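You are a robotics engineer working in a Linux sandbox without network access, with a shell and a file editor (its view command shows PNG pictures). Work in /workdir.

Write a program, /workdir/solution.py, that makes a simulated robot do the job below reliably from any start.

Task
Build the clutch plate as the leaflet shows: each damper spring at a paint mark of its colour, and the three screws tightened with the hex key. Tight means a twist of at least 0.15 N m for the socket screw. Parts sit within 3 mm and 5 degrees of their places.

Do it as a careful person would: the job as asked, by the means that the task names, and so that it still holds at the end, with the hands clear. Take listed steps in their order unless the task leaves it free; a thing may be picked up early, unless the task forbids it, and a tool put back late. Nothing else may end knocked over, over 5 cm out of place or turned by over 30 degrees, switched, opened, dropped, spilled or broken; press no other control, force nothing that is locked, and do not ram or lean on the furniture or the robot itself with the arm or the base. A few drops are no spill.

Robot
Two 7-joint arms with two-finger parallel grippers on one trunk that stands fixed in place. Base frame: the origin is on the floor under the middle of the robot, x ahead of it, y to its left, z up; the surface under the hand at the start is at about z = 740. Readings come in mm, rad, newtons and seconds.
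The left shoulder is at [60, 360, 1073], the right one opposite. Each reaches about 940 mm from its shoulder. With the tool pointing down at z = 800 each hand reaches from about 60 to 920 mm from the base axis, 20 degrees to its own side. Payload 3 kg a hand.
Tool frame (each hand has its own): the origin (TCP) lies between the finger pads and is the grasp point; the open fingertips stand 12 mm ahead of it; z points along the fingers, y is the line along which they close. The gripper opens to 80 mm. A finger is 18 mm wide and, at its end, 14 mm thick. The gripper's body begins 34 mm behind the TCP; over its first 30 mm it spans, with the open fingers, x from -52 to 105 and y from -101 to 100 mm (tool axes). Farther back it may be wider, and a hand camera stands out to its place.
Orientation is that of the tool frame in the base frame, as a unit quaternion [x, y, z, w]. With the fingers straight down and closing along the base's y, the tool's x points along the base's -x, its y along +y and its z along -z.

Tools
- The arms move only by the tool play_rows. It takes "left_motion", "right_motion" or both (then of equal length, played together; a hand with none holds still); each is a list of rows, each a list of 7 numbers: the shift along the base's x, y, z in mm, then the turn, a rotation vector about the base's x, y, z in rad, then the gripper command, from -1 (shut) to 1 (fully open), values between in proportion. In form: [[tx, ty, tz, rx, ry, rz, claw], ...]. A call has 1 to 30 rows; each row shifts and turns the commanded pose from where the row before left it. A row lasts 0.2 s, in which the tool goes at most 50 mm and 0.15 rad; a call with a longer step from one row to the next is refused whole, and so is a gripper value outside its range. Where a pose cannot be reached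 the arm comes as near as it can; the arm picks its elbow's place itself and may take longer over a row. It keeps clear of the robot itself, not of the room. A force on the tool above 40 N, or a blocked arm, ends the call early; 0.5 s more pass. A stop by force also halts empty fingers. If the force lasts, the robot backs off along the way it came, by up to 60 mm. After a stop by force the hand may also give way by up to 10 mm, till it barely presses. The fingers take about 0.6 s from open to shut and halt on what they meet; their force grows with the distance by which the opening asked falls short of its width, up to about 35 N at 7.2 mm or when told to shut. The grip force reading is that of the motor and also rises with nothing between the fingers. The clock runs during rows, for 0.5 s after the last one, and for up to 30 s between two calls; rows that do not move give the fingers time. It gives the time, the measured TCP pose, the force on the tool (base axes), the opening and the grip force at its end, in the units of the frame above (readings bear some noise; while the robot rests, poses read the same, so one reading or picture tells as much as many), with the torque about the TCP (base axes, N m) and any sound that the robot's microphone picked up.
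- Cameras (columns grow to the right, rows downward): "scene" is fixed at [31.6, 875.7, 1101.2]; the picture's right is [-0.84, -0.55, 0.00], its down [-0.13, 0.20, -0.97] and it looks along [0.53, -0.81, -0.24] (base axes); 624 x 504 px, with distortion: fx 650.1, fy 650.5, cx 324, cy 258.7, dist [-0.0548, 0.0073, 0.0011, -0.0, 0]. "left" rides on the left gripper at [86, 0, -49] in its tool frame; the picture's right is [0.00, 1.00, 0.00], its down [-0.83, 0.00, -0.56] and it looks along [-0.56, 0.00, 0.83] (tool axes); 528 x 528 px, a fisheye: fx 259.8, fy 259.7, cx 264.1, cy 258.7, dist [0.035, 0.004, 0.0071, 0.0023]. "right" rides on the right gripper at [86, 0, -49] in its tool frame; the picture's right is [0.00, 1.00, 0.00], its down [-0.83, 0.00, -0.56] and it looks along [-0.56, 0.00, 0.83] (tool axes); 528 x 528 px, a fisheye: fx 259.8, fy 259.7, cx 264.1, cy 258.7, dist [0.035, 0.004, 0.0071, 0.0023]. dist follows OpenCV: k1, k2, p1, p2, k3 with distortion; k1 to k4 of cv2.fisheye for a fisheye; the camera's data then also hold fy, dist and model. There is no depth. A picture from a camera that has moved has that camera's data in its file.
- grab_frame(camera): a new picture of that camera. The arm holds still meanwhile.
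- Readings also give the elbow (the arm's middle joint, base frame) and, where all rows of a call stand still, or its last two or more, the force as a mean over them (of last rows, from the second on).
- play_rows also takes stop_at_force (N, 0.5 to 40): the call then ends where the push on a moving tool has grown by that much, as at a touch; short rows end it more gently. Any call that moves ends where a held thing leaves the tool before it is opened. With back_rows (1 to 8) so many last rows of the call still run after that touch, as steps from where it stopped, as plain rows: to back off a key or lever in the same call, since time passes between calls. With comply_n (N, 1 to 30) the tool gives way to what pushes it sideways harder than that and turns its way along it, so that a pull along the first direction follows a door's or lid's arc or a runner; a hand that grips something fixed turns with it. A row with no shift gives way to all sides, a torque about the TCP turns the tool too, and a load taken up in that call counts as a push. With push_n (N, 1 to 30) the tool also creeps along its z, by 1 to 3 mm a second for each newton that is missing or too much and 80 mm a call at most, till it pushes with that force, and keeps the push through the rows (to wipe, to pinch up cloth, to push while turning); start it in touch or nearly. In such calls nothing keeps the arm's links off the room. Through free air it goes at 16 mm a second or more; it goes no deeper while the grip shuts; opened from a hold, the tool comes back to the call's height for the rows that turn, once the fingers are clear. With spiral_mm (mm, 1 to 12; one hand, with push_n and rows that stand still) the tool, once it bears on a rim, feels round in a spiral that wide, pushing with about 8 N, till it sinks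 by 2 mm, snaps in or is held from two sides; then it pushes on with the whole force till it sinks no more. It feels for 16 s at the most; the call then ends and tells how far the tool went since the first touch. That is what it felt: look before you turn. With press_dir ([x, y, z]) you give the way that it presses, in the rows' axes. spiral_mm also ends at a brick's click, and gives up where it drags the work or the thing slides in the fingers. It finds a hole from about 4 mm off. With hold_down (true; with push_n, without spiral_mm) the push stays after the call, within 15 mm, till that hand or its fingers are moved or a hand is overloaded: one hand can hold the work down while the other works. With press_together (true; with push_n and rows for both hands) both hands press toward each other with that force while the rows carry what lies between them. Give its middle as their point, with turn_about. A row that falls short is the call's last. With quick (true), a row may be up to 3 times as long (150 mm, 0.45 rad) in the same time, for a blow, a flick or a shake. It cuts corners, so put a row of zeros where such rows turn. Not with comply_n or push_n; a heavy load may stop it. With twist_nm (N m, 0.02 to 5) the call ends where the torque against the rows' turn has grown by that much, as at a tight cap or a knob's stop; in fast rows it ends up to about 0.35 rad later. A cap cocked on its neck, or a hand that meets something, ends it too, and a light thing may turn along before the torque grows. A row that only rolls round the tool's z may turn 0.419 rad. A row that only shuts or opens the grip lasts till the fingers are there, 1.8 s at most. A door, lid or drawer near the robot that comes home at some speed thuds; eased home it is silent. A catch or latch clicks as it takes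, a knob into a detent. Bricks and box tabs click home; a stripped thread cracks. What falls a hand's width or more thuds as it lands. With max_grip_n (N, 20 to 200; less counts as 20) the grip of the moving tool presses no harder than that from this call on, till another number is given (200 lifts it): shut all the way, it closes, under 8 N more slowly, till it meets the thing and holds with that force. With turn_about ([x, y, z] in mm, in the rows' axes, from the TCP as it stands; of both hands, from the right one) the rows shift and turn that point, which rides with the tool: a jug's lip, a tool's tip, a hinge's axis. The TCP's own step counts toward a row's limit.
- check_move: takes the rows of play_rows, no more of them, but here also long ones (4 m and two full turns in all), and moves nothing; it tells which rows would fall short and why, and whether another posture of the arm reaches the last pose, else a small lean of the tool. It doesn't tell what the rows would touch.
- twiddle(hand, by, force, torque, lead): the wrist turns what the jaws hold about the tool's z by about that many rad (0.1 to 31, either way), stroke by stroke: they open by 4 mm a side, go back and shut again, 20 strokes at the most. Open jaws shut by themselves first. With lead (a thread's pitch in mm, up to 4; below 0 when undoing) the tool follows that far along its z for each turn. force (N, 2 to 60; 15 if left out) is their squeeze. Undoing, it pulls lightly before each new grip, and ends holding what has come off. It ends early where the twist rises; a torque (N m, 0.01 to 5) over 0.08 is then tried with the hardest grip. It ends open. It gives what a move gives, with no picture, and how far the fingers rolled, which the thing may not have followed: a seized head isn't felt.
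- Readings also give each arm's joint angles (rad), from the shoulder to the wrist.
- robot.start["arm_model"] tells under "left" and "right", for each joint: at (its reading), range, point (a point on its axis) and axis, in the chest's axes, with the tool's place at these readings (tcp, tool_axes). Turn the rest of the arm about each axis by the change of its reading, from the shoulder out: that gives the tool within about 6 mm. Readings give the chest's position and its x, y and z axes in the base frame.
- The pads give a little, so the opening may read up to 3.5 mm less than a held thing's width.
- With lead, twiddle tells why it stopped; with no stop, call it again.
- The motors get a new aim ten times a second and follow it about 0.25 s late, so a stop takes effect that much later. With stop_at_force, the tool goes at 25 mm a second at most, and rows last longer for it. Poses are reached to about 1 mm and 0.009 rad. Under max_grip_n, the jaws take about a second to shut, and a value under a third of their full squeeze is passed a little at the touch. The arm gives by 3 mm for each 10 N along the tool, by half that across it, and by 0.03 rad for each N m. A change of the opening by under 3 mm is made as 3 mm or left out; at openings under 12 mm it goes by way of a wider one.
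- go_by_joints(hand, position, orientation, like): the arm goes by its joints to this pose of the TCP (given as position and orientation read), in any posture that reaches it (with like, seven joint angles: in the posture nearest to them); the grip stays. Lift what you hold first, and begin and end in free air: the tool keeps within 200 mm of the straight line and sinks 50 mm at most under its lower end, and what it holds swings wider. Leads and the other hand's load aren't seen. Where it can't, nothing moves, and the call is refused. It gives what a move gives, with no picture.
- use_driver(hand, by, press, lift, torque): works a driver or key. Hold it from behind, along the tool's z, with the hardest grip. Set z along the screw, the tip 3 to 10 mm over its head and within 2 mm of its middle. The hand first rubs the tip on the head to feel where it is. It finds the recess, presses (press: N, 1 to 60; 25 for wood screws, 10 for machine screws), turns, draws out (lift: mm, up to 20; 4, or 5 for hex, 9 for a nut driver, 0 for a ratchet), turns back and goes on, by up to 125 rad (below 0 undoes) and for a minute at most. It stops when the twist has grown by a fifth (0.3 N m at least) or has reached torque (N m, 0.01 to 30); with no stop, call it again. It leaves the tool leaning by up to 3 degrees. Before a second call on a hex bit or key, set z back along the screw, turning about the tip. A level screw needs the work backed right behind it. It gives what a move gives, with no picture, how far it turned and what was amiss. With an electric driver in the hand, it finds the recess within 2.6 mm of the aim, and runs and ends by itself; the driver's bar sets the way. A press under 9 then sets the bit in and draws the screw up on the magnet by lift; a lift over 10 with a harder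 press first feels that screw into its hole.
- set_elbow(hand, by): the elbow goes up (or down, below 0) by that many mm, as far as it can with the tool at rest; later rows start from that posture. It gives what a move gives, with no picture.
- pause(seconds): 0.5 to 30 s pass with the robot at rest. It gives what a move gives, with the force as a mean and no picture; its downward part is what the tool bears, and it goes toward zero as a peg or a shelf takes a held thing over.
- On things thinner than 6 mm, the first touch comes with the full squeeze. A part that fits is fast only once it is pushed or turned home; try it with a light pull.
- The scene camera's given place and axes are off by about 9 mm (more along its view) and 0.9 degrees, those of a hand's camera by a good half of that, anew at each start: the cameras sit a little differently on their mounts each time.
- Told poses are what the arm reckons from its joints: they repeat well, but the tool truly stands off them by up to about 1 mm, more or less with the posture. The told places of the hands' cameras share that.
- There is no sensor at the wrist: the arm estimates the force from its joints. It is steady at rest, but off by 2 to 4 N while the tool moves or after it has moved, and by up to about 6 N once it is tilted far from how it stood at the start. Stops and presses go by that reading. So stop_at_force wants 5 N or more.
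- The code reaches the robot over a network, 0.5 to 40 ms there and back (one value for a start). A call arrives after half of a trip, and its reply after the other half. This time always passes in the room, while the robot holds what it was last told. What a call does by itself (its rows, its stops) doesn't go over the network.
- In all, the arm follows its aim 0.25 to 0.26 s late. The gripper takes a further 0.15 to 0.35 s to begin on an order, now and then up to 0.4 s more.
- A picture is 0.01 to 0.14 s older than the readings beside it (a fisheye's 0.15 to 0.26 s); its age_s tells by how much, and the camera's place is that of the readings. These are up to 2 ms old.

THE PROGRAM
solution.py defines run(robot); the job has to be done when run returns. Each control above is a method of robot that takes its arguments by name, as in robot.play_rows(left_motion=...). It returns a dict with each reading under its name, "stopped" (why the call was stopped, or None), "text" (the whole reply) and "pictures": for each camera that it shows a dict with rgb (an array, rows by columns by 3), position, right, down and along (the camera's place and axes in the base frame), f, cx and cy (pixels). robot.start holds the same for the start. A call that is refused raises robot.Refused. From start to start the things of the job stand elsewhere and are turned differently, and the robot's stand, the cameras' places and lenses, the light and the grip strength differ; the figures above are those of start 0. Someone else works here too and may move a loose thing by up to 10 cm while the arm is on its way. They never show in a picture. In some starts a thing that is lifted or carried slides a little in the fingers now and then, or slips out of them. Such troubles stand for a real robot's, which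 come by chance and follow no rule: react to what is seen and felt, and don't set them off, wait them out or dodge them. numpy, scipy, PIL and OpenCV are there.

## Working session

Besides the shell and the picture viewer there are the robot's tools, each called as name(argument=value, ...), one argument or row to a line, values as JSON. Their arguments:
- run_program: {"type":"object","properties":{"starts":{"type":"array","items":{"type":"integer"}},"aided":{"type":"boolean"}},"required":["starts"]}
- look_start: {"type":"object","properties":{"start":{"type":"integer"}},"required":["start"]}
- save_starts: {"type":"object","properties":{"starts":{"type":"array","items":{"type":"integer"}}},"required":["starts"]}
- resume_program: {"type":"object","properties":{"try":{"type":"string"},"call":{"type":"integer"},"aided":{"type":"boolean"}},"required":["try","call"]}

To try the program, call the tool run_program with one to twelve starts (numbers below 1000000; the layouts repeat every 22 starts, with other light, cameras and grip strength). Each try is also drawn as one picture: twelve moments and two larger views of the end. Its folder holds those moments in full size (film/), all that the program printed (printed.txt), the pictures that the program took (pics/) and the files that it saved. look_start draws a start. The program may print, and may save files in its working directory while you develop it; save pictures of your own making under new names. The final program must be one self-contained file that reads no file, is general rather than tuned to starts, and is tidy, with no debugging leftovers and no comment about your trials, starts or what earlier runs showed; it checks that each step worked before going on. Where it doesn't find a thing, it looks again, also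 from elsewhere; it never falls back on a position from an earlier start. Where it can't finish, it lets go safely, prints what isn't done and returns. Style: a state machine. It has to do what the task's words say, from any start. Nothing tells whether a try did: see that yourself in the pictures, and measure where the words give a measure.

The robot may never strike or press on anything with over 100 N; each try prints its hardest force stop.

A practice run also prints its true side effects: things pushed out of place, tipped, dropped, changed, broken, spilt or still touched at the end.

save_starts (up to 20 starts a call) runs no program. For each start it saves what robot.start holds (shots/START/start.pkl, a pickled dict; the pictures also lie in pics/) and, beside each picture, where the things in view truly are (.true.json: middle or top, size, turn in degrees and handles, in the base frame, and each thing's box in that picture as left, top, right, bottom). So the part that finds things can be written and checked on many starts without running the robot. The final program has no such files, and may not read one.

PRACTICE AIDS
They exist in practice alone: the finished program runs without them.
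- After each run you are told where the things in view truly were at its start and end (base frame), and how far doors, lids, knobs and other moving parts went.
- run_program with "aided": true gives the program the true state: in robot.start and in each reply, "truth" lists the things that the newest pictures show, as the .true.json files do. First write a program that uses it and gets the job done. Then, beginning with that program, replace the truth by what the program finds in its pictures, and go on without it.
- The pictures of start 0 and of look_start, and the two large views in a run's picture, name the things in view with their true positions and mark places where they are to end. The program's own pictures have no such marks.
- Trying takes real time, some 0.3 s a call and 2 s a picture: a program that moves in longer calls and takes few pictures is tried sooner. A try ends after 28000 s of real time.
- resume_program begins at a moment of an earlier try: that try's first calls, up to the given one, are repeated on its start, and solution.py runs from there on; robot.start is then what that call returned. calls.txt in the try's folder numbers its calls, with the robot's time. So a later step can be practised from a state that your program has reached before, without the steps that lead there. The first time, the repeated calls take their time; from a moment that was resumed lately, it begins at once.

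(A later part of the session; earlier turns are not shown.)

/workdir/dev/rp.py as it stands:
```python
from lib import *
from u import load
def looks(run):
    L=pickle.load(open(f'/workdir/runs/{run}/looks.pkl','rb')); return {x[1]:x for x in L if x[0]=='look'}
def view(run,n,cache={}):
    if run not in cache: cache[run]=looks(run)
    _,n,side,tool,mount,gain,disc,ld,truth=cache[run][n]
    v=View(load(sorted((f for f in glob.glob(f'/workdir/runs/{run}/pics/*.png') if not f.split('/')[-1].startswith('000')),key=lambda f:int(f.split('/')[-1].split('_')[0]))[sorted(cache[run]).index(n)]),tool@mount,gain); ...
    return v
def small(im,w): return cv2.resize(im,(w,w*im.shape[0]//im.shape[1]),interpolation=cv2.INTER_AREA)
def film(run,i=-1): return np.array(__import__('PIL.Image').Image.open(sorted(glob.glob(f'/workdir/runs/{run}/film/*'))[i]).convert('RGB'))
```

run_program(
  starts=[198,199,200,201,204,206,207,209,211,212,214,218],
  aided=true,
)

```text
start 198: the program ran to its end; ended at 628 s after 451 calls; force stops 0; side effects: none; picture: runs/026_start198/film.png
truly, at the start (base frame, mm): splined hub middle [607.0, 332.0, 768.0], turned -90.0 degrees; damper cover middle [611.0, -266.0, 759.0], turned -179.0 degrees; friction washer middle [473.0, -120.0, 761.0], turned -90.0 degrees; friction washer middle [473.0, -270.0, 761.0], turned -90.0 degrees; blue preload ring middle [473.0, -195.0, 761.0], turned -90.0 degrees; red damper spring middle [560.0, 445.0, 762.0], turned -109.0 degrees; yellow damper spring middle [421.0, 405.0, 762.0], turned -90.0 degrees; red damper spring middle [472.0, 310.0, 762.0], turned -180.0 degrees; yellow damper spring middle [421.0, 337.0, 762.0], turned -90.0 degrees; red damper spring middle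 [483.0, 269.0, 762.0], turned -90.0 degrees; yellow damper spring middle [421.0, 269.0, 762.0], turned -90.0 degrees; socket screw middle [359.0, -36.0, 750.0], turned 148.0 degrees; socket screw middle [405.0, -158.0, 763.0], turned -90.0 degrees; socket screw middle [357.0, -198.0, 750.0], turned -165.0 degrees; long hex key middle [403.0, -280.0, 810.0], turned -90.0 degrees; lined clutch disc middle [547.0, 70.0, 788.0], turned -90.0 degrees
truly, at the end (base frame, mm): splined hub middle [567.0, 138.0, 820.0], turned -91.0 degrees; damper cover middle [611.0, -266.0, 759.0], turned -179.0 degrees; friction washer middle [547.0, 70.0, 779.0], turned -54.0 degrees; friction washer middle [473.0, -270.0, 761.0], turned -90.0 degrees; blue preload ring middle [473.0, -195.0, 761.0], turned -90.0 degrees; red damper spring middle [560.0, 445.0, 762.0], turned -109.0 degrees; yellow damper spring middle [421.0, 405.0, 762.0], turned -90.0 degrees; red damper spring middle [472.0, 310.0, 762.0], turned -180.0 degrees; yellow damper spring middle [421.0, 337.0, 762.0], turned -90.0 degrees; red damper spring middle [483.0, 269.0, 762.0], turned -90.0 degrees; yellow damper spring middle [421.0, 269.0, 762.0], turned -90.0 degrees; socket screw middle [359.0, -36.0, 750.0], turned 148.0 degrees; socket screw middle [405.0, -158.0, 763.0], turned -90.0 degrees; socket screw middle [357.0, -198.0, 750.0], turned -165.0 degrees
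Not in place: hub, red spring, red spring, red spring, yellow spring, yellow spring, yellow spring, friction washer, preload ring, cover, screw, screw, screw, hex key. Screws put in but not tightened: 0
t=628 real=1129 ['46:the right arm was stopped on its way', '102:the hub is not where it was seen', '146:the left arm was stopped on its way', '188:the left arm was stopped on its way', '232:no hub is within reach', '276:no hub is within reach']

start 199: the program ran to its end; ended at 1205 s after 997 calls; force stops 1, the hardest at 40 N; side effects: none; picture: runs/026_start199/film.png
truly, at the start (base frame, mm): splined hub middle [515.0, 295.0, 768.0], turned 149.0 degrees; damper cover middle [507.0, -338.0, 759.0], turned -90.0 degrees; friction washer middle [373.0, -270.0, 761.0], turned -90.0 degrees; friction washer middle [373.0, -420.0, 761.0], turned -90.0 degrees; blue preload ring middle [373.0, -345.0, 761.0], turned -90.0 degrees; red damper spring middle [364.0, 219.0, 762.0], turned -13.0 degrees; yellow damper spring middle [313.0, 293.0, 762.0], turned 134.0 degrees; red damper spring middle [383.0, 187.0, 762.0], turned -90.0 degrees; yellow damper spring middle [321.0, 187.0, 762.0], turned -90.0 degrees; red damper spring middle [500.0, 150.0, 762.0], turned -157.0 degrees; yellow damper spring middle [321.0, 119.0, 762.0], turned -90.0 degrees; socket screw middle [305.0, -260.0, 763.0], turned -90.0 degrees; socket screw middle [252.0, -313.0, 746.0], turned -57.0 degrees; socket screw middle [305.0, -356.0, 763.0], turned -90.0 degrees; lined clutch disc middle [447.0, -80.0, 788.0], turned -90.0 degrees; clutch job board middle [435.0, -80.0, 761.0], turned -90.0 degrees
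truly, at the end (base frame, mm): splined hub middle [447.0, -80.0, 797.0], turned 30.0 degrees; damper cover middle [517.0, -243.0, 778.0], turned -91.0 degrees; friction washer middle [447.0, -80.0, 788.0], turned -82.0 degrees; blue preload ring middle [457.0, -89.0, 810.0], turned -106.0 degrees; red damper spring middle [448.0, -132.0, 784.0], turned 0.0 degrees; yellow damper spring middle [447.0, -28.0, 784.0], turned 0.0 degrees; red damper spring middle [492.0, -54.0, 784.0], turned 119.0 degrees; yellow damper spring middle [492.0, -107.0, 784.0], turned 60.0 degrees; red damper spring middle [402.0, -54.0, 784.0], turned -120.0 degrees; yellow damper spring middle [402.0, -106.0, 784.0], turned -59.0 degrees; socket screw middle [305.0, -260.0, 763.0], turned -90.0 degrees; socket screw middle [252.0, -313.0, 746.0], turned -57.0 degrees; socket screw middle [305.0, -356.0, 763.0], turned -90.0 degrees
skipped preload ring 805
Not in place: cover, screw, screw, screw, hex key. Screws put in but not tightened: 0
t=1206 real=2624 ['47:test slip', '114:the left arm was stopped on its way', '214:the left arm was stopped on its way', '300:the left arm was stopped on its way', '352:the yellow spring is not where it was seen', '386:the left arm was stopped on its way']

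start 200: the program ran to its end; ended at 918 s after 647 calls; force stops 1, the hardest at 40 N; side effects: none; picture: runs/026_start200/film.png
truly, at the start (base frame, mm): splined hub middle [794.0, 338.0, 768.0], turned -76.0 degrees; damper cover middle [807.0, -288.0, 759.0], turned -90.0 degrees; friction washer middle [673.0, -220.0, 761.0], turned -90.0 degrees; friction washer middle [673.0, -370.0, 761.0], turned -90.0 degrees; blue preload ring middle [673.0, -295.0, 761.0], turned -90.0 degrees; red damper spring middle [662.0, 347.0, 762.0], turned 120.0 degrees; yellow damper spring middle [661.0, 285.0, 762.0], turned -72.0 degrees; red damper spring middle [683.0, 237.0, 762.0], turned -90.0 degrees; yellow damper spring middle [588.0, 220.0, 762.0], turned 111.0 degrees; red damper spring middle [683.0, 169.0, 762.0], turned -90.0 degrees; yellow damper spring middle [621.0, 169.0, 762.0], turned -90.0 degrees; socket screw middle [605.0, -210.0, 763.0], turned -90.0 degrees; socket screw middle [605.0, -258.0, 763.0], turned -90.0 degrees; socket screw middle [552.0, -286.0, 746.0], turned -124.0 degrees; long hex key middle [603.0, -380.0, 810.0], turned -90.0 degrees; lined clutch disc middle [747.0, -30.0, 788.0], turned -90.0 degrees
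truly, at the end (base frame, mm): splined hub middle [746.0, -29.0, 797.0], turned 30.0 degrees; damper cover middle [807.0, -287.0, 759.0], turned -90.0 degrees; friction washer middle [731.0, -49.0, 810.0], turned 130.0 degrees; blue preload ring middle [672.0, -295.0, 761.0], turned -90.0 degrees; red damper spring middle [791.0, -3.0, 784.0], turned -60.0 degrees; yellow damper spring middle [701.0, -56.0, 784.0], turned -60.0 degrees; red damper spring middle [746.0, -82.0, 784.0], turned 0.0 degrees; yellow damper spring middle [791.0, -55.0, 784.0], turned -120.0 degrees; red damper spring middle [701.0, -4.0, 784.0], turned 60.0 degrees; yellow damper spring middle [746.0, 23.0, 784.0], turned 0.0 degrees; socket screw middle [604.0, -210.0, 763.0], turned -90.0 degrees; socket screw middle [604.0, -258.0, 763.0], turned -90.0 degrees; socket screw middle [552.0, -286.0, 746.0], turned -124.0 degrees
Not in place: friction washer, preload ring, cover, screw, screw, screw, hex key. Screws put in but not tightened: 0
t=918 real=1955 ['46:the right arm was stopped on its way', '91:the friction washer does not sit rightly', '155:the left arm was stopped on its way', '405:the right arm was stopped on its way', '429:no friction washer is within reach', '476:no friction washer is within reach']

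start 201: the program ran to its end; ended at 593 s after 441 calls; force stops 0; side effects: none; picture: runs/026_start201/film.png
truly, at the start (base frame, mm): splined hub middle [604.0, 408.0, 768.0], turned -142.0 degrees; damper cover middle [557.0, -188.0, 759.0], turned -90.0 degrees; friction washer middle [423.0, -120.0, 761.0], turned -90.0 degrees; friction washer middle [423.0, -270.0, 761.0], turned -90.0 degrees; blue preload ring middle [423.0, -195.0, 761.0], turned -90.0 degrees; red damper spring middle [412.0, 440.0, 762.0], turned -12.0 degrees; yellow damper spring middle [312.0, 511.0, 750.0], turned 34.0 degrees; red damper spring middle [433.0, 337.0, 762.0], turned -90.0 degrees; yellow damper spring middle [371.0, 337.0, 762.0], turned -90.0 degrees; red damper spring middle [433.0, 269.0, 762.0], turned -90.0 degrees; yellow damper spring middle [371.0, 269.0, 762.0], turned -90.0 degrees; socket screw middle [355.0, -110.0, 763.0], turned -90.0 degrees; socket screw middle [311.0, -134.0, 750.0], turned 176.0 degrees; socket screw middle [317.0, -195.0, 747.0], turned -84.0 degrees; clutch plate leaflet middle [795.0, 53.0, 873.0], turned -93.0 degrees; lined clutch disc middle [497.0, 70.0, 788.0], turned -90.0 degrees
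truly, at the end (base frame, mm): splined hub middle [535.0, 118.0, 819.0], turned 51.0 degrees; damper cover middle [557.0, -187.0, 759.0], turned -90.0 degrees; friction washer middle [449.0, -78.0, 770.0], turned -71.0 degrees; friction washer middle [497.0, 70.0, 779.0], turned -121.0 degrees; blue preload ring middle [423.0, -195.0, 761.0], turned -90.0 degrees; red damper spring middle [412.0, 440.0, 762.0], turned -12.0 degrees; yellow damper spring middle [312.0, 511.0, 750.0], turned 34.0 degrees; red damper spring middle [433.0, 337.0, 762.0], turned -90.0 degrees; yellow damper spring middle [371.0, 337.0, 762.0], turned -90.0 degrees; red damper spring middle [433.0, 269.0, 762.0], turned -90.0 degrees; yellow damper spring middle [371.0, 269.0, 762.0], turned -90.0 degrees; socket screw middle [355.0, -110.0, 763.0], turned -90.0 degrees; socket screw middle [311.0, -134.0, 750.0], turned 176.0 degrees; socket screw middle [317.0, -195.0, 747.0], turned -84.0 degrees
Not in place: hub, red spring, red spring, red spring, yellow spring, yellow spring, yellow spring, friction washer, preload ring, cover, screw, screw, screw, hex key. Screws put in but not tightened: 0
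t=593 real=1048 ['48:the right arm was stopped on its way', '68:the friction washer cannot be grasped there', '130:the left arm did not get to its place', '162:the left arm was stopped on its way', '197:the left arm was stopped on its way', '242:no hub is within reach']

start 204: the program ran to its end; ended at 1671 s after 1295 calls; force stops 0; side effects: none; picture: runs/026_start204/film.png
truly, at the start (base frame, mm): splined hub middle [757.0, 182.0, 768.0], turned -90.0 degrees; damper cover middle [783.0, -423.0, 759.0], turned 99.0 degrees; friction washer middle [623.0, -270.0, 761.0], turned -90.0 degrees; friction washer middle [623.0, -420.0, 761.0], turned -90.0 degrees; blue preload ring middle [623.0, -345.0, 761.0], turned -90.0 degrees; red damper spring middle [708.0, 404.0, 750.0], turned -1.0 degrees; yellow damper spring middle [590.0, 294.0, 762.0], turned -129.0 degrees; red damper spring middle [633.0, 187.0, 762.0], turned -90.0 degrees; yellow damper spring middle [571.0, 187.0, 762.0], turned -90.0 degrees; red damper spring middle [633.0, 119.0, 762.0], turned -90.0 degrees; yellow damper spring middle [571.0, 119.0, 762.0], turned -90.0 degrees; socket screw middle [526.0, -259.0, 758.0], turned -15.0 degrees; socket screw middle [555.0, -308.0, 763.0], turned -90.0 degrees; socket screw middle [555.0, -356.0, 763.0], turned -90.0 degrees; long hex key middle [553.0, -430.0, 810.0], turned -90.0 degrees; lined clutch disc middle [697.0, -80.0, 788.0], turned -90.0 degrees
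truly, at the end (base frame, mm): splined hub middle [697.0, -80.0, 797.0], turned 30.0 degrees; damper cover middle [680.0, 211.0, 761.0], turned -27.0 degrees; blue preload ring middle [697.0, -80.0, 791.0], turned -29.0 degrees; red damper spring middle [742.0, -54.0, 784.0], turned 120.0 degrees; yellow damper spring middle [742.0, -106.0, 784.0], turned -120.0 degrees; red damper spring middle [697.0, -132.0, 790.0], turned -1.0 degrees; yellow damper spring middle [652.0, -106.0, 784.0], turned 120.0 degrees; red damper spring middle [652.0, -54.0, 784.0], turned 60.0 degrees; yellow damper spring middle [697.0, -28.0, 784.0], turned -180.0 degrees; socket screw middle [527.0, -259.0, 758.0], turned -14.0 degrees; socket screw middle [555.0, -308.0, 763.0], turned -90.0 degrees; socket screw middle [555.0, -356.0, 763.0], turned -90.0 degrees
skipped red spring 640
Not in place: cover, screw, screw, screw, hex key. Screws put in but not tightened: 0
t=1671 real=4474 ['47:the right arm was stopped on its way', '112:the left arm was stopped on its way', '147:no hub is within reach', '181:the left arm was stopped on its way', '207:the jaws did not close rightly on the hub', '317:the left arm was stopped on its way']

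start 206: the program ran to its end; ended at 596 s after 420 calls; force stops 0; side effects: none; picture: runs/026_start206/film.png
truly, at the start (base frame, mm): splined hub middle [557.0, 282.0, 768.0], turned -90.0 degrees; damper cover middle [582.0, -335.0, 759.0], turned 75.0 degrees; friction washer middle [423.0, -170.0, 761.0], turned -90.0 degrees; friction washer middle [423.0, -320.0, 761.0], turned -90.0 degrees; blue preload ring middle [423.0, -245.0, 761.0], turned -90.0 degrees; red damper spring middle [502.0, 412.0, 762.0], turned -171.0 degrees; yellow damper spring middle [372.0, 400.0, 762.0], turned -121.0 degrees; red damper spring middle [401.0, 337.0, 762.0], turned 29.0 degrees; yellow damper spring middle [333.0, 335.0, 762.0], turned -105.0 degrees; red damper spring middle [431.0, 248.0, 762.0], turned 96.0 degrees; yellow damper spring middle [328.0, 266.0, 762.0], turned -97.0 degrees; socket screw middle [320.0, -79.0, 750.0], turned -117.0 degrees; socket screw middle [355.0, -208.0, 763.0], turned -90.0 degrees; socket screw middle [355.0, -256.0, 763.0], turned -90.0 degrees; long hex key middle [353.0, -330.0, 810.0], turned -90.0 degrees; lined clutch disc middle [497.0, 20.0, 788.0], turned -90.0 degrees
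truly, at the end (base frame, mm): splined hub middle [527.0, 82.0, 819.0], turned 177.0 degrees; damper cover middle [582.0, -335.0, 759.0], turned 75.0 degrees; friction washer middle [497.0, 20.0, 779.0], turned 153.0 degrees; friction washer middle [423.0, -320.0, 761.0], turned -90.0 degrees; blue preload ring middle [423.0, -245.0, 761.0], turned -90.0 degrees; red damper spring middle [502.0, 412.0, 762.0], turned -171.0 degrees; yellow damper spring middle [372.0, 400.0, 762.0], turned -121.0 degrees; red damper spring middle [401.0, 337.0, 762.0], turned 29.0 degrees; yellow damper spring middle [333.0, 335.0, 762.0], turned -105.0 degrees; red damper spring middle [431.0, 248.0, 762.0], turned 96.0 degrees; yellow damper spring middle [328.0, 266.0, 762.0], turned -97.0 degrees; socket screw middle [320.0, -79.0, 750.0], turned -117.0 degrees; socket screw middle [355.0, -208.0, 763.0], turned -90.0 degrees; socket screw middle [355.0, -256.0, 763.0], turned -90.0 degrees
Not in place: hub, red spring, red spring, red spring, yellow spring, yellow spring, yellow spring, friction washer, preload ring, cover, screw, screw, screw, hex key. Screws put in but not tightened: 0
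t=596 real=1028 ['48:the right arm was stopped on its way', '116:the left arm was stopped on its way', '157:the hub is not where it was seen', '204:no hub is within reach', '248:no hub is within reach', '292:no hub is within reach']

start 207: the program ran to its end; ended at 2134 s after 1908 calls; force stops 0; side effects: none; picture: runs/026_start207/film.png
truly, at the start (base frame, mm): splined hub middle [577.0, 271.0, 768.0], turned -170.0 degrees; damper cover middle [584.0, -434.0, 759.0], turned -91.0 degrees; friction washer middle [423.0, -270.0, 761.0], turned -90.0 degrees; friction washer middle [423.0, -420.0, 761.0], turned -90.0 degrees; blue preload ring middle [423.0, -345.0, 761.0], turned -90.0 degrees; red damper spring middle [433.0, 255.0, 762.0], turned -90.0 degrees; yellow damper spring middle [401.0, 307.0, 762.0], turned 156.0 degrees; red damper spring middle [433.0, 187.0, 762.0], turned -90.0 degrees; yellow damper spring middle [344.0, 200.0, 762.0], turned -129.0 degrees; red damper spring middle [496.0, 120.0, 762.0], turned 80.0 degrees; yellow damper spring middle [371.0, 119.0, 762.0], turned -90.0 degrees; socket screw middle [303.0, -282.0, 746.0], turned -148.0 degrees; socket screw middle [355.0, -308.0, 763.0], turned -90.0 degrees; socket screw middle [298.0, -336.0, 746.0], turned 23.0 degrees; long hex key middle [353.0, -430.0, 810.0], turned -90.0 degrees; lined clutch disc middle [497.0, -80.0, 788.0], turned -90.0 degrees
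truly, at the end (base frame, mm): splined hub middle [497.0, -80.0, 797.0], turned 30.0 degrees; damper cover middle [481.0, 209.0, 761.0], turned 90.0 degrees; friction washer middle [497.0, -80.0, 788.0], turned -89.0 degrees; blue preload ring middle [496.0, -135.0, 789.0], turned 80.0 degrees; red damper spring middle [452.0, -54.0, 784.0], turned -120.0 degrees; yellow damper spring middle [542.0, -106.0, 784.0], turned -120.0 degrees; red damper spring middle [542.0, -54.0, 790.0], turned -60.0 degrees; yellow damper spring middle [497.0, -28.0, 784.0], turned -180.0 degrees; red damper spring middle [497.0, -132.0, 784.0], turned -180.0 degrees; yellow damper spring middle [452.0, -106.0, 784.0], turned 120.0 degrees; socket screw middle [303.0, -282.0, 746.0], turned -148.0 degrees; socket screw middle [355.0, -308.0, 763.0], turned -90.0 degrees; socket screw middle [298.0, -336.0, 746.0], turned 23.0 degrees
skipped red spring 780
skipped preload ring 1347
Not in place: cover, screw, screw, screw, hex key. Screws put in but not tightened: 0
t=2134 real=6804 ['46:the right arm was stopped on its way', '95:the left arm was stopped on its way', '128:the left arm was stopped on its way', '216:the hub does not go in', '275:the red spring is not where it was seen', '308:the left arm was stopped on its way']

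start 209: the program ran to its end; ended at 584 s after 443 calls; force stops 0; side effects: none; picture: runs/026_start209/film.png
truly, at the start (base frame, mm): splined hub middle [703.0, 352.0, 768.0], turned -150.0 degrees; damper cover middle [688.0, -323.0, 759.0], turned 2.0 degrees; friction washer middle [523.0, -170.0, 761.0], turned -90.0 degrees; friction washer middle [523.0, -320.0, 761.0], turned -90.0 degrees; blue preload ring middle [523.0, -245.0, 761.0], turned -90.0 degrees; red damper spring middle [533.0, 355.0, 762.0], turned -90.0 degrees; yellow damper spring middle [468.0, 397.0, 762.0], turned -91.0 degrees; red damper spring middle [533.0, 287.0, 762.0], turned -90.0 degrees; yellow damper spring middle [454.0, 312.0, 762.0], turned 159.0 degrees; red damper spring middle [533.0, 219.0, 762.0], turned -90.0 degrees; yellow damper spring middle [471.0, 219.0, 762.0], turned -90.0 degrees; socket screw middle [417.0, -187.0, 746.0], turned -41.0 degrees; socket screw middle [467.0, -221.0, 758.0], turned 111.0 degrees; socket screw middle [455.0, -256.0, 763.0], turned -90.0 degrees; long hex key middle [453.0, -330.0, 810.0], turned -90.0 degrees; lined clutch disc middle [597.0, 20.0, 788.0], turned -90.0 degrees
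truly, at the end (base frame, mm): splined hub middle [674.0, 169.0, 789.0], turned 176.0 degrees; damper cover middle [688.0, -323.0, 759.0], turned 2.0 degrees; friction washer middle [597.0, 20.0, 779.0], turned 172.0 degrees; friction washer middle [523.0, -320.0, 761.0], turned -90.0 degrees; blue preload ring middle [523.0, -245.0, 761.0], turned -90.0 degrees; red damper spring middle [533.0, 355.0, 762.0], turned -90.0 degrees; yellow damper spring middle [468.0, 397.0, 762.0], turned -91.0 degrees; red damper spring middle [533.0, 287.0, 762.0], turned -90.0 degrees; yellow damper spring middle [454.0, 312.0, 762.0], turned 159.0 degrees; red damper spring middle [533.0, 219.0, 762.0], turned -90.0 degrees; yellow damper spring middle [471.0, 219.0, 762.0], turned -90.0 degrees; socket screw middle [417.0, -187.0, 746.0], turned -41.0 degrees; socket screw middle [467.0, -221.0, 758.0], turned 111.0 degrees; socket screw middle [455.0, -256.0, 763.0], turned -90.0 degrees
Not in place: hub, red spring, red spring, red spring, yellow spring, yellow spring, yellow spring, friction washer, preload ring, cover, screw, screw, screw, hex key. Screws put in but not tightened: 0
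t=584 real=1038 ['47:the right arm was stopped on its way', '76:the right arm was stopped on its way', '141:the left arm was stopped on its way', '178:no hub is within reach', '218:no hub is within reach', '256:no hub is within reach']

start 211: the program ran to its end; ended at 1820 s after 1420 calls; force stops 0; side effects: none; picture: runs/026_start211/film.png
truly, at the start (base frame, mm): splined hub middle [507.0, 182.0, 768.0], turned -90.0 degrees; damper cover middle [507.0, -338.0, 759.0], turned -90.0 degrees; friction washer middle [373.0, -270.0, 761.0], turned -90.0 degrees; friction washer middle [373.0, -420.0, 761.0], turned -90.0 degrees; blue preload ring middle [373.0, -345.0, 761.0], turned -90.0 degrees; red damper spring middle [497.0, 297.0, 762.0], turned -162.0 degrees; yellow damper spring middle [335.0, 299.0, 762.0], turned -153.0 degrees; red damper spring middle [393.0, 231.0, 762.0], turned -16.0 degrees; yellow damper spring middle [321.0, 187.0, 762.0], turned -90.0 degrees; red damper spring middle [383.0, 119.0, 762.0], turned -90.0 degrees; yellow damper spring middle [321.0, 119.0, 762.0], turned -90.0 degrees; socket screw middle [266.0, -245.0, 747.0], turned 81.0 degrees; socket screw middle [264.0, -322.0, 746.0], turned -173.0 degrees; socket screw middle [305.0, -356.0, 763.0], turned -90.0 degrees; lined clutch disc middle [447.0, -80.0, 788.0], turned -90.0 degrees; long hex key middle [303.0, -430.0, 810.0], turned -90.0 degrees
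truly, at the end (base frame, mm): splined hub middle [447.0, -79.0, 797.0], turned 150.0 degrees; damper cover middle [448.0, -80.0, 799.0], turned 150.0 degrees; red damper spring middle [643.0, 18.0, 750.0], turned -83.0 degrees; yellow damper spring middle [447.0, -28.0, 784.0], turned -180.0 degrees; red damper spring middle [447.0, -132.0, 784.0], turned 0.0 degrees; yellow damper spring middle [402.0, -106.0, 784.0], turned 120.0 degrees; red damper spring middle [492.0, -53.0, 784.0], turned 120.0 degrees; yellow damper spring middle [492.0, -106.0, 784.0], turned -120.0 degrees; socket screw middle [377.0, -80.0, 800.0], turned 120.0 degrees; socket screw middle [482.0, -19.0, 800.0], turned 82.0 degrees; socket screw middle [482.0, -140.0, 800.0], turned -85.0 degrees
skipped red spring 625
t=1820 real=4050 ['47:test slip', '124:the left arm was stopped on its way', '187:the left arm was stopped on its way', '278:the left arm was stopped on its way', '334:no red spring is within reach', '391:no red spring is within reach']

start 212: the program ran to its end; ended at 477 s after 375 calls; force stops 0; side effects: none; picture: runs/026_start212/film.png
truly, at the start (base frame, mm): splined hub middle [607.0, 232.0, 768.0], turned -90.0 degrees; damper cover middle [621.0, -354.0, 759.0], turned -167.0 degrees; friction washer middle [473.0, -220.0, 761.0], turned -90.0 degrees; friction washer middle [473.0, -370.0, 761.0], turned -90.0 degrees; blue preload ring middle [473.0, -295.0, 761.0], turned -90.0 degrees; red damper spring middle [466.0, 354.0, 762.0], turned 154.0 degrees; yellow damper spring middle [412.0, 366.0, 762.0], turned 22.0 degrees; red damper spring middle [444.0, 264.0, 762.0], turned 173.0 degrees; yellow damper spring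 middle [385.0, 215.0, 762.0], turned 172.0 degrees; red damper spring middle [483.0, 169.0, 762.0], turned -90.0 degrees; yellow damper spring middle [421.0, 169.0, 762.0], turned -90.0 degrees; socket screw middle [405.0, -210.0, 763.0], turned -90.0 degrees; socket screw middle [405.0, -258.0, 763.0], turned -90.0 degrees; socket screw middle [368.0, -321.0, 750.0], turned -162.0 degrees; long hex key middle [403.0, -380.0, 810.0], turned -90.0 degrees; lined clutch disc middle [547.0, -30.0, 788.0], turned -90.0 degrees
truly, at the end (base frame, mm): splined hub middle [560.0, 22.0, 824.0], turned 166.0 degrees; damper cover middle [621.0, -354.0, 759.0], turned -167.0 degrees; friction washer middle [547.0, -29.0, 779.0], turned 69.0 degrees; friction washer middle [473.0, -370.0, 761.0], turned -90.0 degrees; blue preload ring middle [473.0, -295.0, 761.0], turned -90.0 degrees; red damper spring middle [466.0, 354.0, 762.0], turned 154.0 degrees; yellow damper spring middle [412.0, 366.0, 762.0], turned 22.0 degrees; red damper spring middle [444.0, 264.0, 762.0], turned 173.0 degrees; yellow damper spring middle [385.0, 215.0, 762.0], turned 172.0 degrees; red damper spring middle [483.0, 170.0, 762.0], turned -90.0 degrees; yellow damper spring middle [421.0, 169.0, 762.0], turned -90.0 degrees; socket screw middle [405.0, -210.0, 763.0], turned -90.0 degrees; socket screw middle [405.0, -258.0, 763.0], turned -90.0 degrees; socket screw middle [368.0, -321.0, 750.0], turned -162.0 degrees
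Not in place: hub, red spring, red spring, red spring, yellow spring, yellow spring, yellow spring, friction washer, preload ring, cover, screw, screw, screw, hex key. Screws put in but not tightened: 0
t=477 real=855 ['47:the right arm was stopped on its way', '95:the left arm was stopped on its way', '140:the left arm was stopped on its way', '176:no hub is within reach', '200:the hub is not where it was seen', '235:no hub is within reach']

start 214: the program ran to its end; ended at 1418 s after 1085 calls; force stops 0; side effects: none; picture: runs/026_start214/film.png
truly, at the start (base frame, mm): splined hub middle [662.0, 334.0, 768.0], turned -82.0 degrees; damper cover middle [607.0, -238.0, 759.0], turned -90.0 degrees; friction washer middle [473.0, -170.0, 761.0], turned -90.0 degrees; friction washer middle [473.0, -320.0, 761.0], turned -90.0 degrees; blue preload ring middle [473.0, -245.0, 761.0], turned -90.0 degrees; red damper spring middle [440.0, 338.0, 762.0], turned -131.0 degrees; yellow damper spring middle [354.0, 371.0, 750.0], turned 139.0 degrees; red damper spring middle [542.0, 314.0, 762.0], turned 106.0 degrees; yellow damper spring middle [380.0, 268.0, 762.0], turned -5.0 degrees; red damper spring middle [483.0, 219.0, 762.0], turned -90.0 degrees; yellow damper spring middle [421.0, 219.0, 762.0], turned -90.0 degrees; socket screw middle [405.0, -160.0, 763.0], turned -90.0 degrees; socket screw middle [353.0, -186.0, 746.0], turned 152.0 degrees; socket screw middle [367.0, -246.0, 746.0], turned 180.0 degrees; clutch plate leaflet middle [814.0, -92.0, 873.0], turned -91.0 degrees; long hex key middle [403.0, -330.0, 810.0], turned -90.0 degrees
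truly, at the end (base frame, mm): splined hub middle [547.0, 21.0, 797.0], turned 150.0 degrees; damper cover middle [547.0, 20.0, 799.0], turned 30.0 degrees; red damper spring middle [502.0, 46.0, 784.0], turned -120.0 degrees; yellow damper spring middle [502.0, -6.0, 784.0], turned 120.0 degrees; red damper spring middle [547.0, -32.0, 784.0], turned -180.0 degrees; yellow damper spring middle [592.0, -5.0, 784.0], turned 60.0 degrees; red damper spring middle [592.0, 46.0, 784.0], turned -60.0 degrees; yellow damper spring middle [547.0, 73.0, 784.0], turned 0.0 degrees; socket screw middle [582.0, -40.0, 800.0], turned -110.0 degrees; socket screw middle [582.0, 81.0, 800.0], turned -67.0 degrees; socket screw middle [477.0, 20.0, 800.0], turned 85.0 degrees
t=1418 real=3331 ['47:the right arm was stopped on its way', '117:the left arm was stopped on its way', '272:the left arm was stopped on its way', '296:the jaws did not close rightly on the yellow sprin', '317:the yellow spring cannot be grasped there', '448:the right arm was stopped on its way']

start 218: the program ran to its end; ended at 1971 s after 1552 calls; force stops 0; side effects: none; picture: runs/026_start218/film.png
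truly, at the start (base frame, mm): splined hub middle [607.0, 232.0, 768.0], turned -90.0 degrees; damper cover middle [607.0, -288.0, 759.0], turned -90.0 degrees; friction washer middle [473.0, -220.0, 761.0], turned -90.0 degrees; friction washer middle [473.0, -370.0, 761.0], turned -90.0 degrees; blue preload ring middle [473.0, -295.0, 761.0], turned -90.0 degrees; red damper spring middle [504.0, 338.0, 762.0], turned 37.0 degrees; yellow damper spring middle [345.0, 444.0, 750.0], turned -135.0 degrees; red damper spring middle [483.0, 237.0, 762.0], turned -90.0 degrees; yellow damper spring middle [378.0, 221.0, 762.0], turned -12.0 degrees; red damper spring middle [483.0, 169.0, 762.0], turned -90.0 degrees; yellow damper spring middle [421.0, 169.0, 762.0], turned -90.0 degrees; socket screw middle [361.0, -152.0, 750.0], turned 179.0 degrees; socket screw middle [405.0, -258.0, 763.0], turned -90.0 degrees; socket screw middle [405.0, -306.0, 763.0], turned -90.0 degrees; long hex key middle [403.0, -380.0, 810.0], turned -90.0 degrees; lined clutch disc middle [547.0, -30.0, 788.0], turned -90.0 degrees
truly, at the end (base frame, mm): splined hub middle [547.0, -30.0, 797.0], turned 150.0 degrees; damper cover middle [548.0, -30.0, 799.0], turned 30.0 degrees; friction washer middle [548.0, -29.0, 788.0], turned -68.0 degrees; blue preload ring middle [545.0, -83.0, 789.0], turned -60.0 degrees; red damper spring middle [547.0, -82.0, 784.0], turned 0.0 degrees; yellow damper spring middle [593.0, -56.0, 784.0], turned -120.0 degrees; red damper spring middle [502.0, -4.0, 784.0], turned -120.0 degrees; yellow damper spring middle [722.0, -161.0, 750.0], turned 93.0 degrees; red damper spring middle [593.0, -4.0, 784.0], turned -60.0 degrees; yellow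 damper spring middle [503.0, -56.0, 784.0], turned -60.0 degrees; socket screw middle [582.0, -91.0, 800.0], turned -67.0 degrees; socket screw middle [582.0, 31.0, 800.0], turned 129.0 degrees; socket screw middle [477.0, -30.0, 800.0], turned -48.0 degrees
skipped yellow spring 874
skipped preload ring 1202
t=1971 real=4260 ['47:the right arm was stopped on its way', '73:the jaws did not close rightly on the friction was', '137:the left arm was stopped on its way', '197:the left arm was stopped on its way', '225:the left arm was stopped on its way', '316:the left arm was stopped on its way']
```

```bash
cd /workdir; cat dev/drops.py; cat dev/st.py; cat dev/lv.py; for r in 19 20 21 22 23 24 25; do python3 dev/drops.py $r; done
```

```text
from st import *
import os
import re,sys
for run in sorted(glob.glob('/workdir/runs/0%s*'%sys.argv[1])):
    name=run.split('/')[-1]
    if not os.path.exists(run+'/states.pkl'): continue
    d=pickle.load(open(run+'/states.pkl','rb')); K=looks(name)
    for l in open(run+'/log.txt'):
        if 'left the tool' in l or 'no longer rightly' in l:
            n=int(l[:5]); s=d[max(k for k in d if k!='start' and k<=n)]
            side=s['side']; ld=s['arms'][side][5]
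            if not ld: print(name,n,'no load',l[12:80]); continue
            kind=ld[0][0]; P=np.array(s['reply'][side+'_position']); w=ld[0][2][3]
            prev=[x for k,x in K.items() if k<=n][-1]; after=[x for k,x in K.items() if k>n][:2]
            T0=[t for t in prev[8] if t['name'].split()[-1]==kind.split()[-1]]
            new=[]
            for x in after:
                new+=[(np.round(t['centre']).tolist(),t['tilt']) for t in x[8] if t['name'].split()[-1]==kind.split()[-1] and all(length(np.array(t['centre'])-u['centre'])>3 for u in T0)]
            print(name[4:],n,kind,'w',w,'C',place_of(s['room'][0])[:2].round(),'from',place_of(prev[3]).round(),'at',P.round(),'->',new[:1],re.search(r'row \d+',l) and re.search(r'row \d+',l).group(0))
from rp import *
def job_at(run,call):
    d=pickle.load(open(f'/workdir/runs/{run}/states.pkl','rb'))
    class R: start=d['start']; Refused=KeyError
    j=Job(R); s=d[max(k for k in d if k!='start' and k<=call)]
    K={v.name:v for v in list(globals().values()) if isinstance(v,Kind)}; P=lambda L:[Part(K[n],p,w and Hold(*w)) for n,p,w in L]
    j.room=Room(s['room'][0]); j.room.built,j.room.loose=P(s['room'][1]),P(s['room'][2]); j.todo=P(s['todo']); j.parked=s['parked']; j.arm=j.arms[s['side']]
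    vars(j).update(s['extra'])
    for k,a in j.arms.items():
        a.mount,a.gain,a.disc,a.opening,a.goal,l=s['arms'][k]; a.load=l and P(l)[0]; a.room=j.room; a.note(s['reply'])
    return j
def crop(v,point,half,size=400,parts=()):
    c=v.project(np.array(point,float)); im=np.clip(v.lens['rgb'],0,255).astype(np.uint8); k=size/(2*half)
    M=np.array([[k,0,size/2-k*c[0]],[0,k,size/2-k*c[1]]]); o=cv2.warpAffine(im,M,(size,size),flags=cv2.INTER_CUBIC)
    for shape,pose in parts:
        pts,_=shape.outline(carry(inverse(pose),v.eye))
        for p in v.project(carry(pose,pts)): cv2.circle(o,tuple((k*(p-c)+size/2).round().astype(int)),1,(0,255,0),-1)
    return o
def show(ims,cols=3,name='a'):
    ims=list(ims); ims+=[0*ims[0]]*(-len(ims)%cols)
    __import__('PIL.Image').Image.fromarray(np.vstack([np.hstack(ims[i:i+cols]) for i in range(0,len(ims),cols)])).save(f'/workdir/v/{name}.png')
import sys,re
run,a,b=sys.argv[1],int(sys.argv[2]),int(sys.argv[3]); skip=sys.argv[4].split(',') if len(sys.argv)>4 else []
import glob
run=glob.glob(f'/workdir/runs/{run}*')[0] if '_' in run else None
L=[l for l in open(run+'/log.txt').read().split('\n') if re.match(r' *\d+ +[\d.]+ ',l) and a<=int(l[:5])<=b]
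out=[]
for i,l in enumerate(L):
    if any(s in l for s in skip) or re.search(r'(spot .*|dark) \[\]',l) or 'force on the tool changed' in l: continue
    m=re.search(r'fit (.*?) (\[.*?\])',l)
    if m and i+1<len(L) and m.group(0) in L[i+1]: continue
    n=l[:5].strip(); l=re.sub(r' +',' ',l[12:]).strip().replace('[ ','[').replace(' ]',']').replace('. ',' ').replace('.]',']').replace('-0 ','0 ').replace('-0]','0]')
    l=re.sub(r'(travel .* tilt \d+) \[.*',r'\1',l).replace('; the commanded pose is now the','').replace(' []','')
    if l.startswith('look') and 'truth' not in l: continue
    out.append(n+' '+l[:170])
print('\n'.join(out))
start107 111 red spring w 34.5 C [547.  20.] from [493. 321. 807.] at [543. 217. 885.] -> [([533.0, 232.0, 762.0], 93)] row 5
start88 399 cover w 51.9 C [547.  70.] from [ 611. -267.  798.] at [ 611. -266.  851.] -> [([612.0, -266.0, 759.0], 0)] row 4
start90 138 red spring w 34.5 C [747. -30.] from [684. 171. 806.] at [684. 171. 879.] -> [([695.0, 123.0, 762.0], 139)] row 4
start91 139 red spring w 34.5 C [497.  69.] from [413. 440. 810.] at [411. 440. 803.] -> [([428.0, 443.0, 762.0], 13)] row 2
start91 718 screw w 12.2 C [497.  71.] from [ 460. -224.  800.] at [ 459. -223.  842.] -> [([449.0, -245.0, 758.0], 75)] row 3
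start94 108 red spring w 34.5 C [697. -80.] from [708. 404. 797.] at [708. 404. 797.] -> [([718.0, 403.0, 750.0], 102)] row 2
start97 327 preload ring w 57.1 C [497. -80.] from [ 423. -345.  801.] at [498. -80. 860.] -> [([497.0, -80.0, 791.0], 0)] None
start97 523 screw w 14 C [497. -80.] from [ 306. -282.  786.] at [ 368. -229.  872.] -> [([170.0, -25.0, 56.0], 180)] row 6
start99 175 red spring w 34.5 C [596.  20.] from [532. 354. 807.] at [549. 308. 840.] -> [([523.0, 319.0, 762.0], 129)] row 4
start99 261 yellow spring w 34.5 C [596.  20.] from [468. 396. 807.] at [594. 141. 842.] -> [([583.0, 166.0, 762.0], 79)] row 13
start154 170 red spring w 34.5 C [547.  70.] from [483. 269. 808.] at [483. 270. 840.] -> [([437.0, 179.0, 762.0], 27)] row 2
start154 225 red spring w 18.5 C [547.  70.] from [496.  92. 822.] at [424. 187. 810.] -> [([502.0, 97.0, 784.0], 45)] row 6
start154 255 yellow spring w 34.5 C [547.  70.] from [421. 269. 807.] at [420. 269. 860.] -> [([439.0, 270.0, 762.0], 113)] row 3
start160 110 red spring w 34.5 C [697. -80.] from [633. 119. 809.] at [633. 117. 806.] -> [([633.0, 130.0, 762.0], 0)] row 2
start162 141 red spring w 34.5 C [497.  20.] from [431. 248. 807.] at [431. 249. 840.] -> [([430.0, 255.0, 762.0], 2)] row 2
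start162 340 friction washer w 57.1 C [497.  20.] from [ 424. -320.  801.] at [ 504. -140.  866.] -> [([497.0, -170.0, 753.0], 0)] row 9
start162 404 preload ring w 57.1 C [497.  20.] from [ 423. -245.  800.] at [ 423. -245.  860.] -> [([424.0, -244.0, 761.0], 0)] row 3
start162 636 screw w 12.2 C [497.  20.] from [ 356. -254.  808.] at [ 442. -178.  916.] -> [([420.0, -202.0, 762.0], 0)] row 5
start167 295 friction washer w 57.1 C [447. -80.] from [ 374. -420.  801.] at [ 450. -278.  865.] -> [([438.0, -310.0, 756.0], 0)] row 7
start167 390 cover w 51.9 C [447. -80.] from [ 507. -338.  798.] at [447. -78. 861.] -> [([448.0, -81.0, 800.0], 1)] None
start167 746 screw w 14 C [447. -80.] from [ 257. -320.  784.] at [ 257. -320.  859.] -> [([-83.0, -157.0, 51.0], 75)] row 4
start179 198 yellow spring w 34.5 C [497.  70.] from [373. 270. 807.] at [453. 193. 819.] -> [([460.0, 221.0, 762.0], 146)] row 5
start179 326 friction washer w 57.1 C [497.  70.] from [ 424. -270.  800.] at [508. -48. 826.] -> [([503.0, -96.0, 765.0], 24)] row 11
start179 435 cover w 51.9 C [497.  70.] from [ 557. -188.  798.] at [544. -54. 842.] -> [([555.0, -121.0, 775.0], 12)] row 6
start186 136 red spring w 34.5 C [497. -80.] from [514. 292. 809.] at [514. 291. 806.] -> [([516.0, 303.0, 762.0], 4)] row 2
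start191 162 red spring w 34.5 C [498.  21.] from [433. 287. 809.] at [433. 287. 807.] -> [] row 2
start194 164 red spring w 34.5 C [597.  20.] from [539. 418. 803.] at [538. 419. 806.] -> [([623.0, 447.0, 750.0], 167)] row 2
start194 236 yellow spring w 34.5 C [597.  20.] from [458. 468. 796.] at [496. 427. 800.] -> [([489.0, 460.0, 750.0], 58)] row 5
start194 261 yellow spring w 34.5 C [597.  20.] from [488. 461. 794.] at [518. 426. 798.] -> [([501.0, 448.0, 750.0], 52)] row 3
start195 307 friction washer w 57.1 C [548.  20.] from [ 475. -320.  800.] at [ 516. -254.  817.] -> [([512.0, -281.0, 759.0], 11)] row 4
start197 207 yellow spring w 34.5 C [547. -30.] from [422. 169. 809.] at [423. 169. 807.] -> [] row 2
start197 462 screw w 12.2 C [547. -30.] from [ 405. -258.  808.] at [ 478. -186.  813.] -> [([427.0, -152.0, 758.0], 74)] row 9
start197 641 screw w 12.2 C [547. -30.] from [ 406. -305.  809.] at [ 554. -154.  823.] -> [([582.0, 31.0, 794.0], 0)] row 9
```

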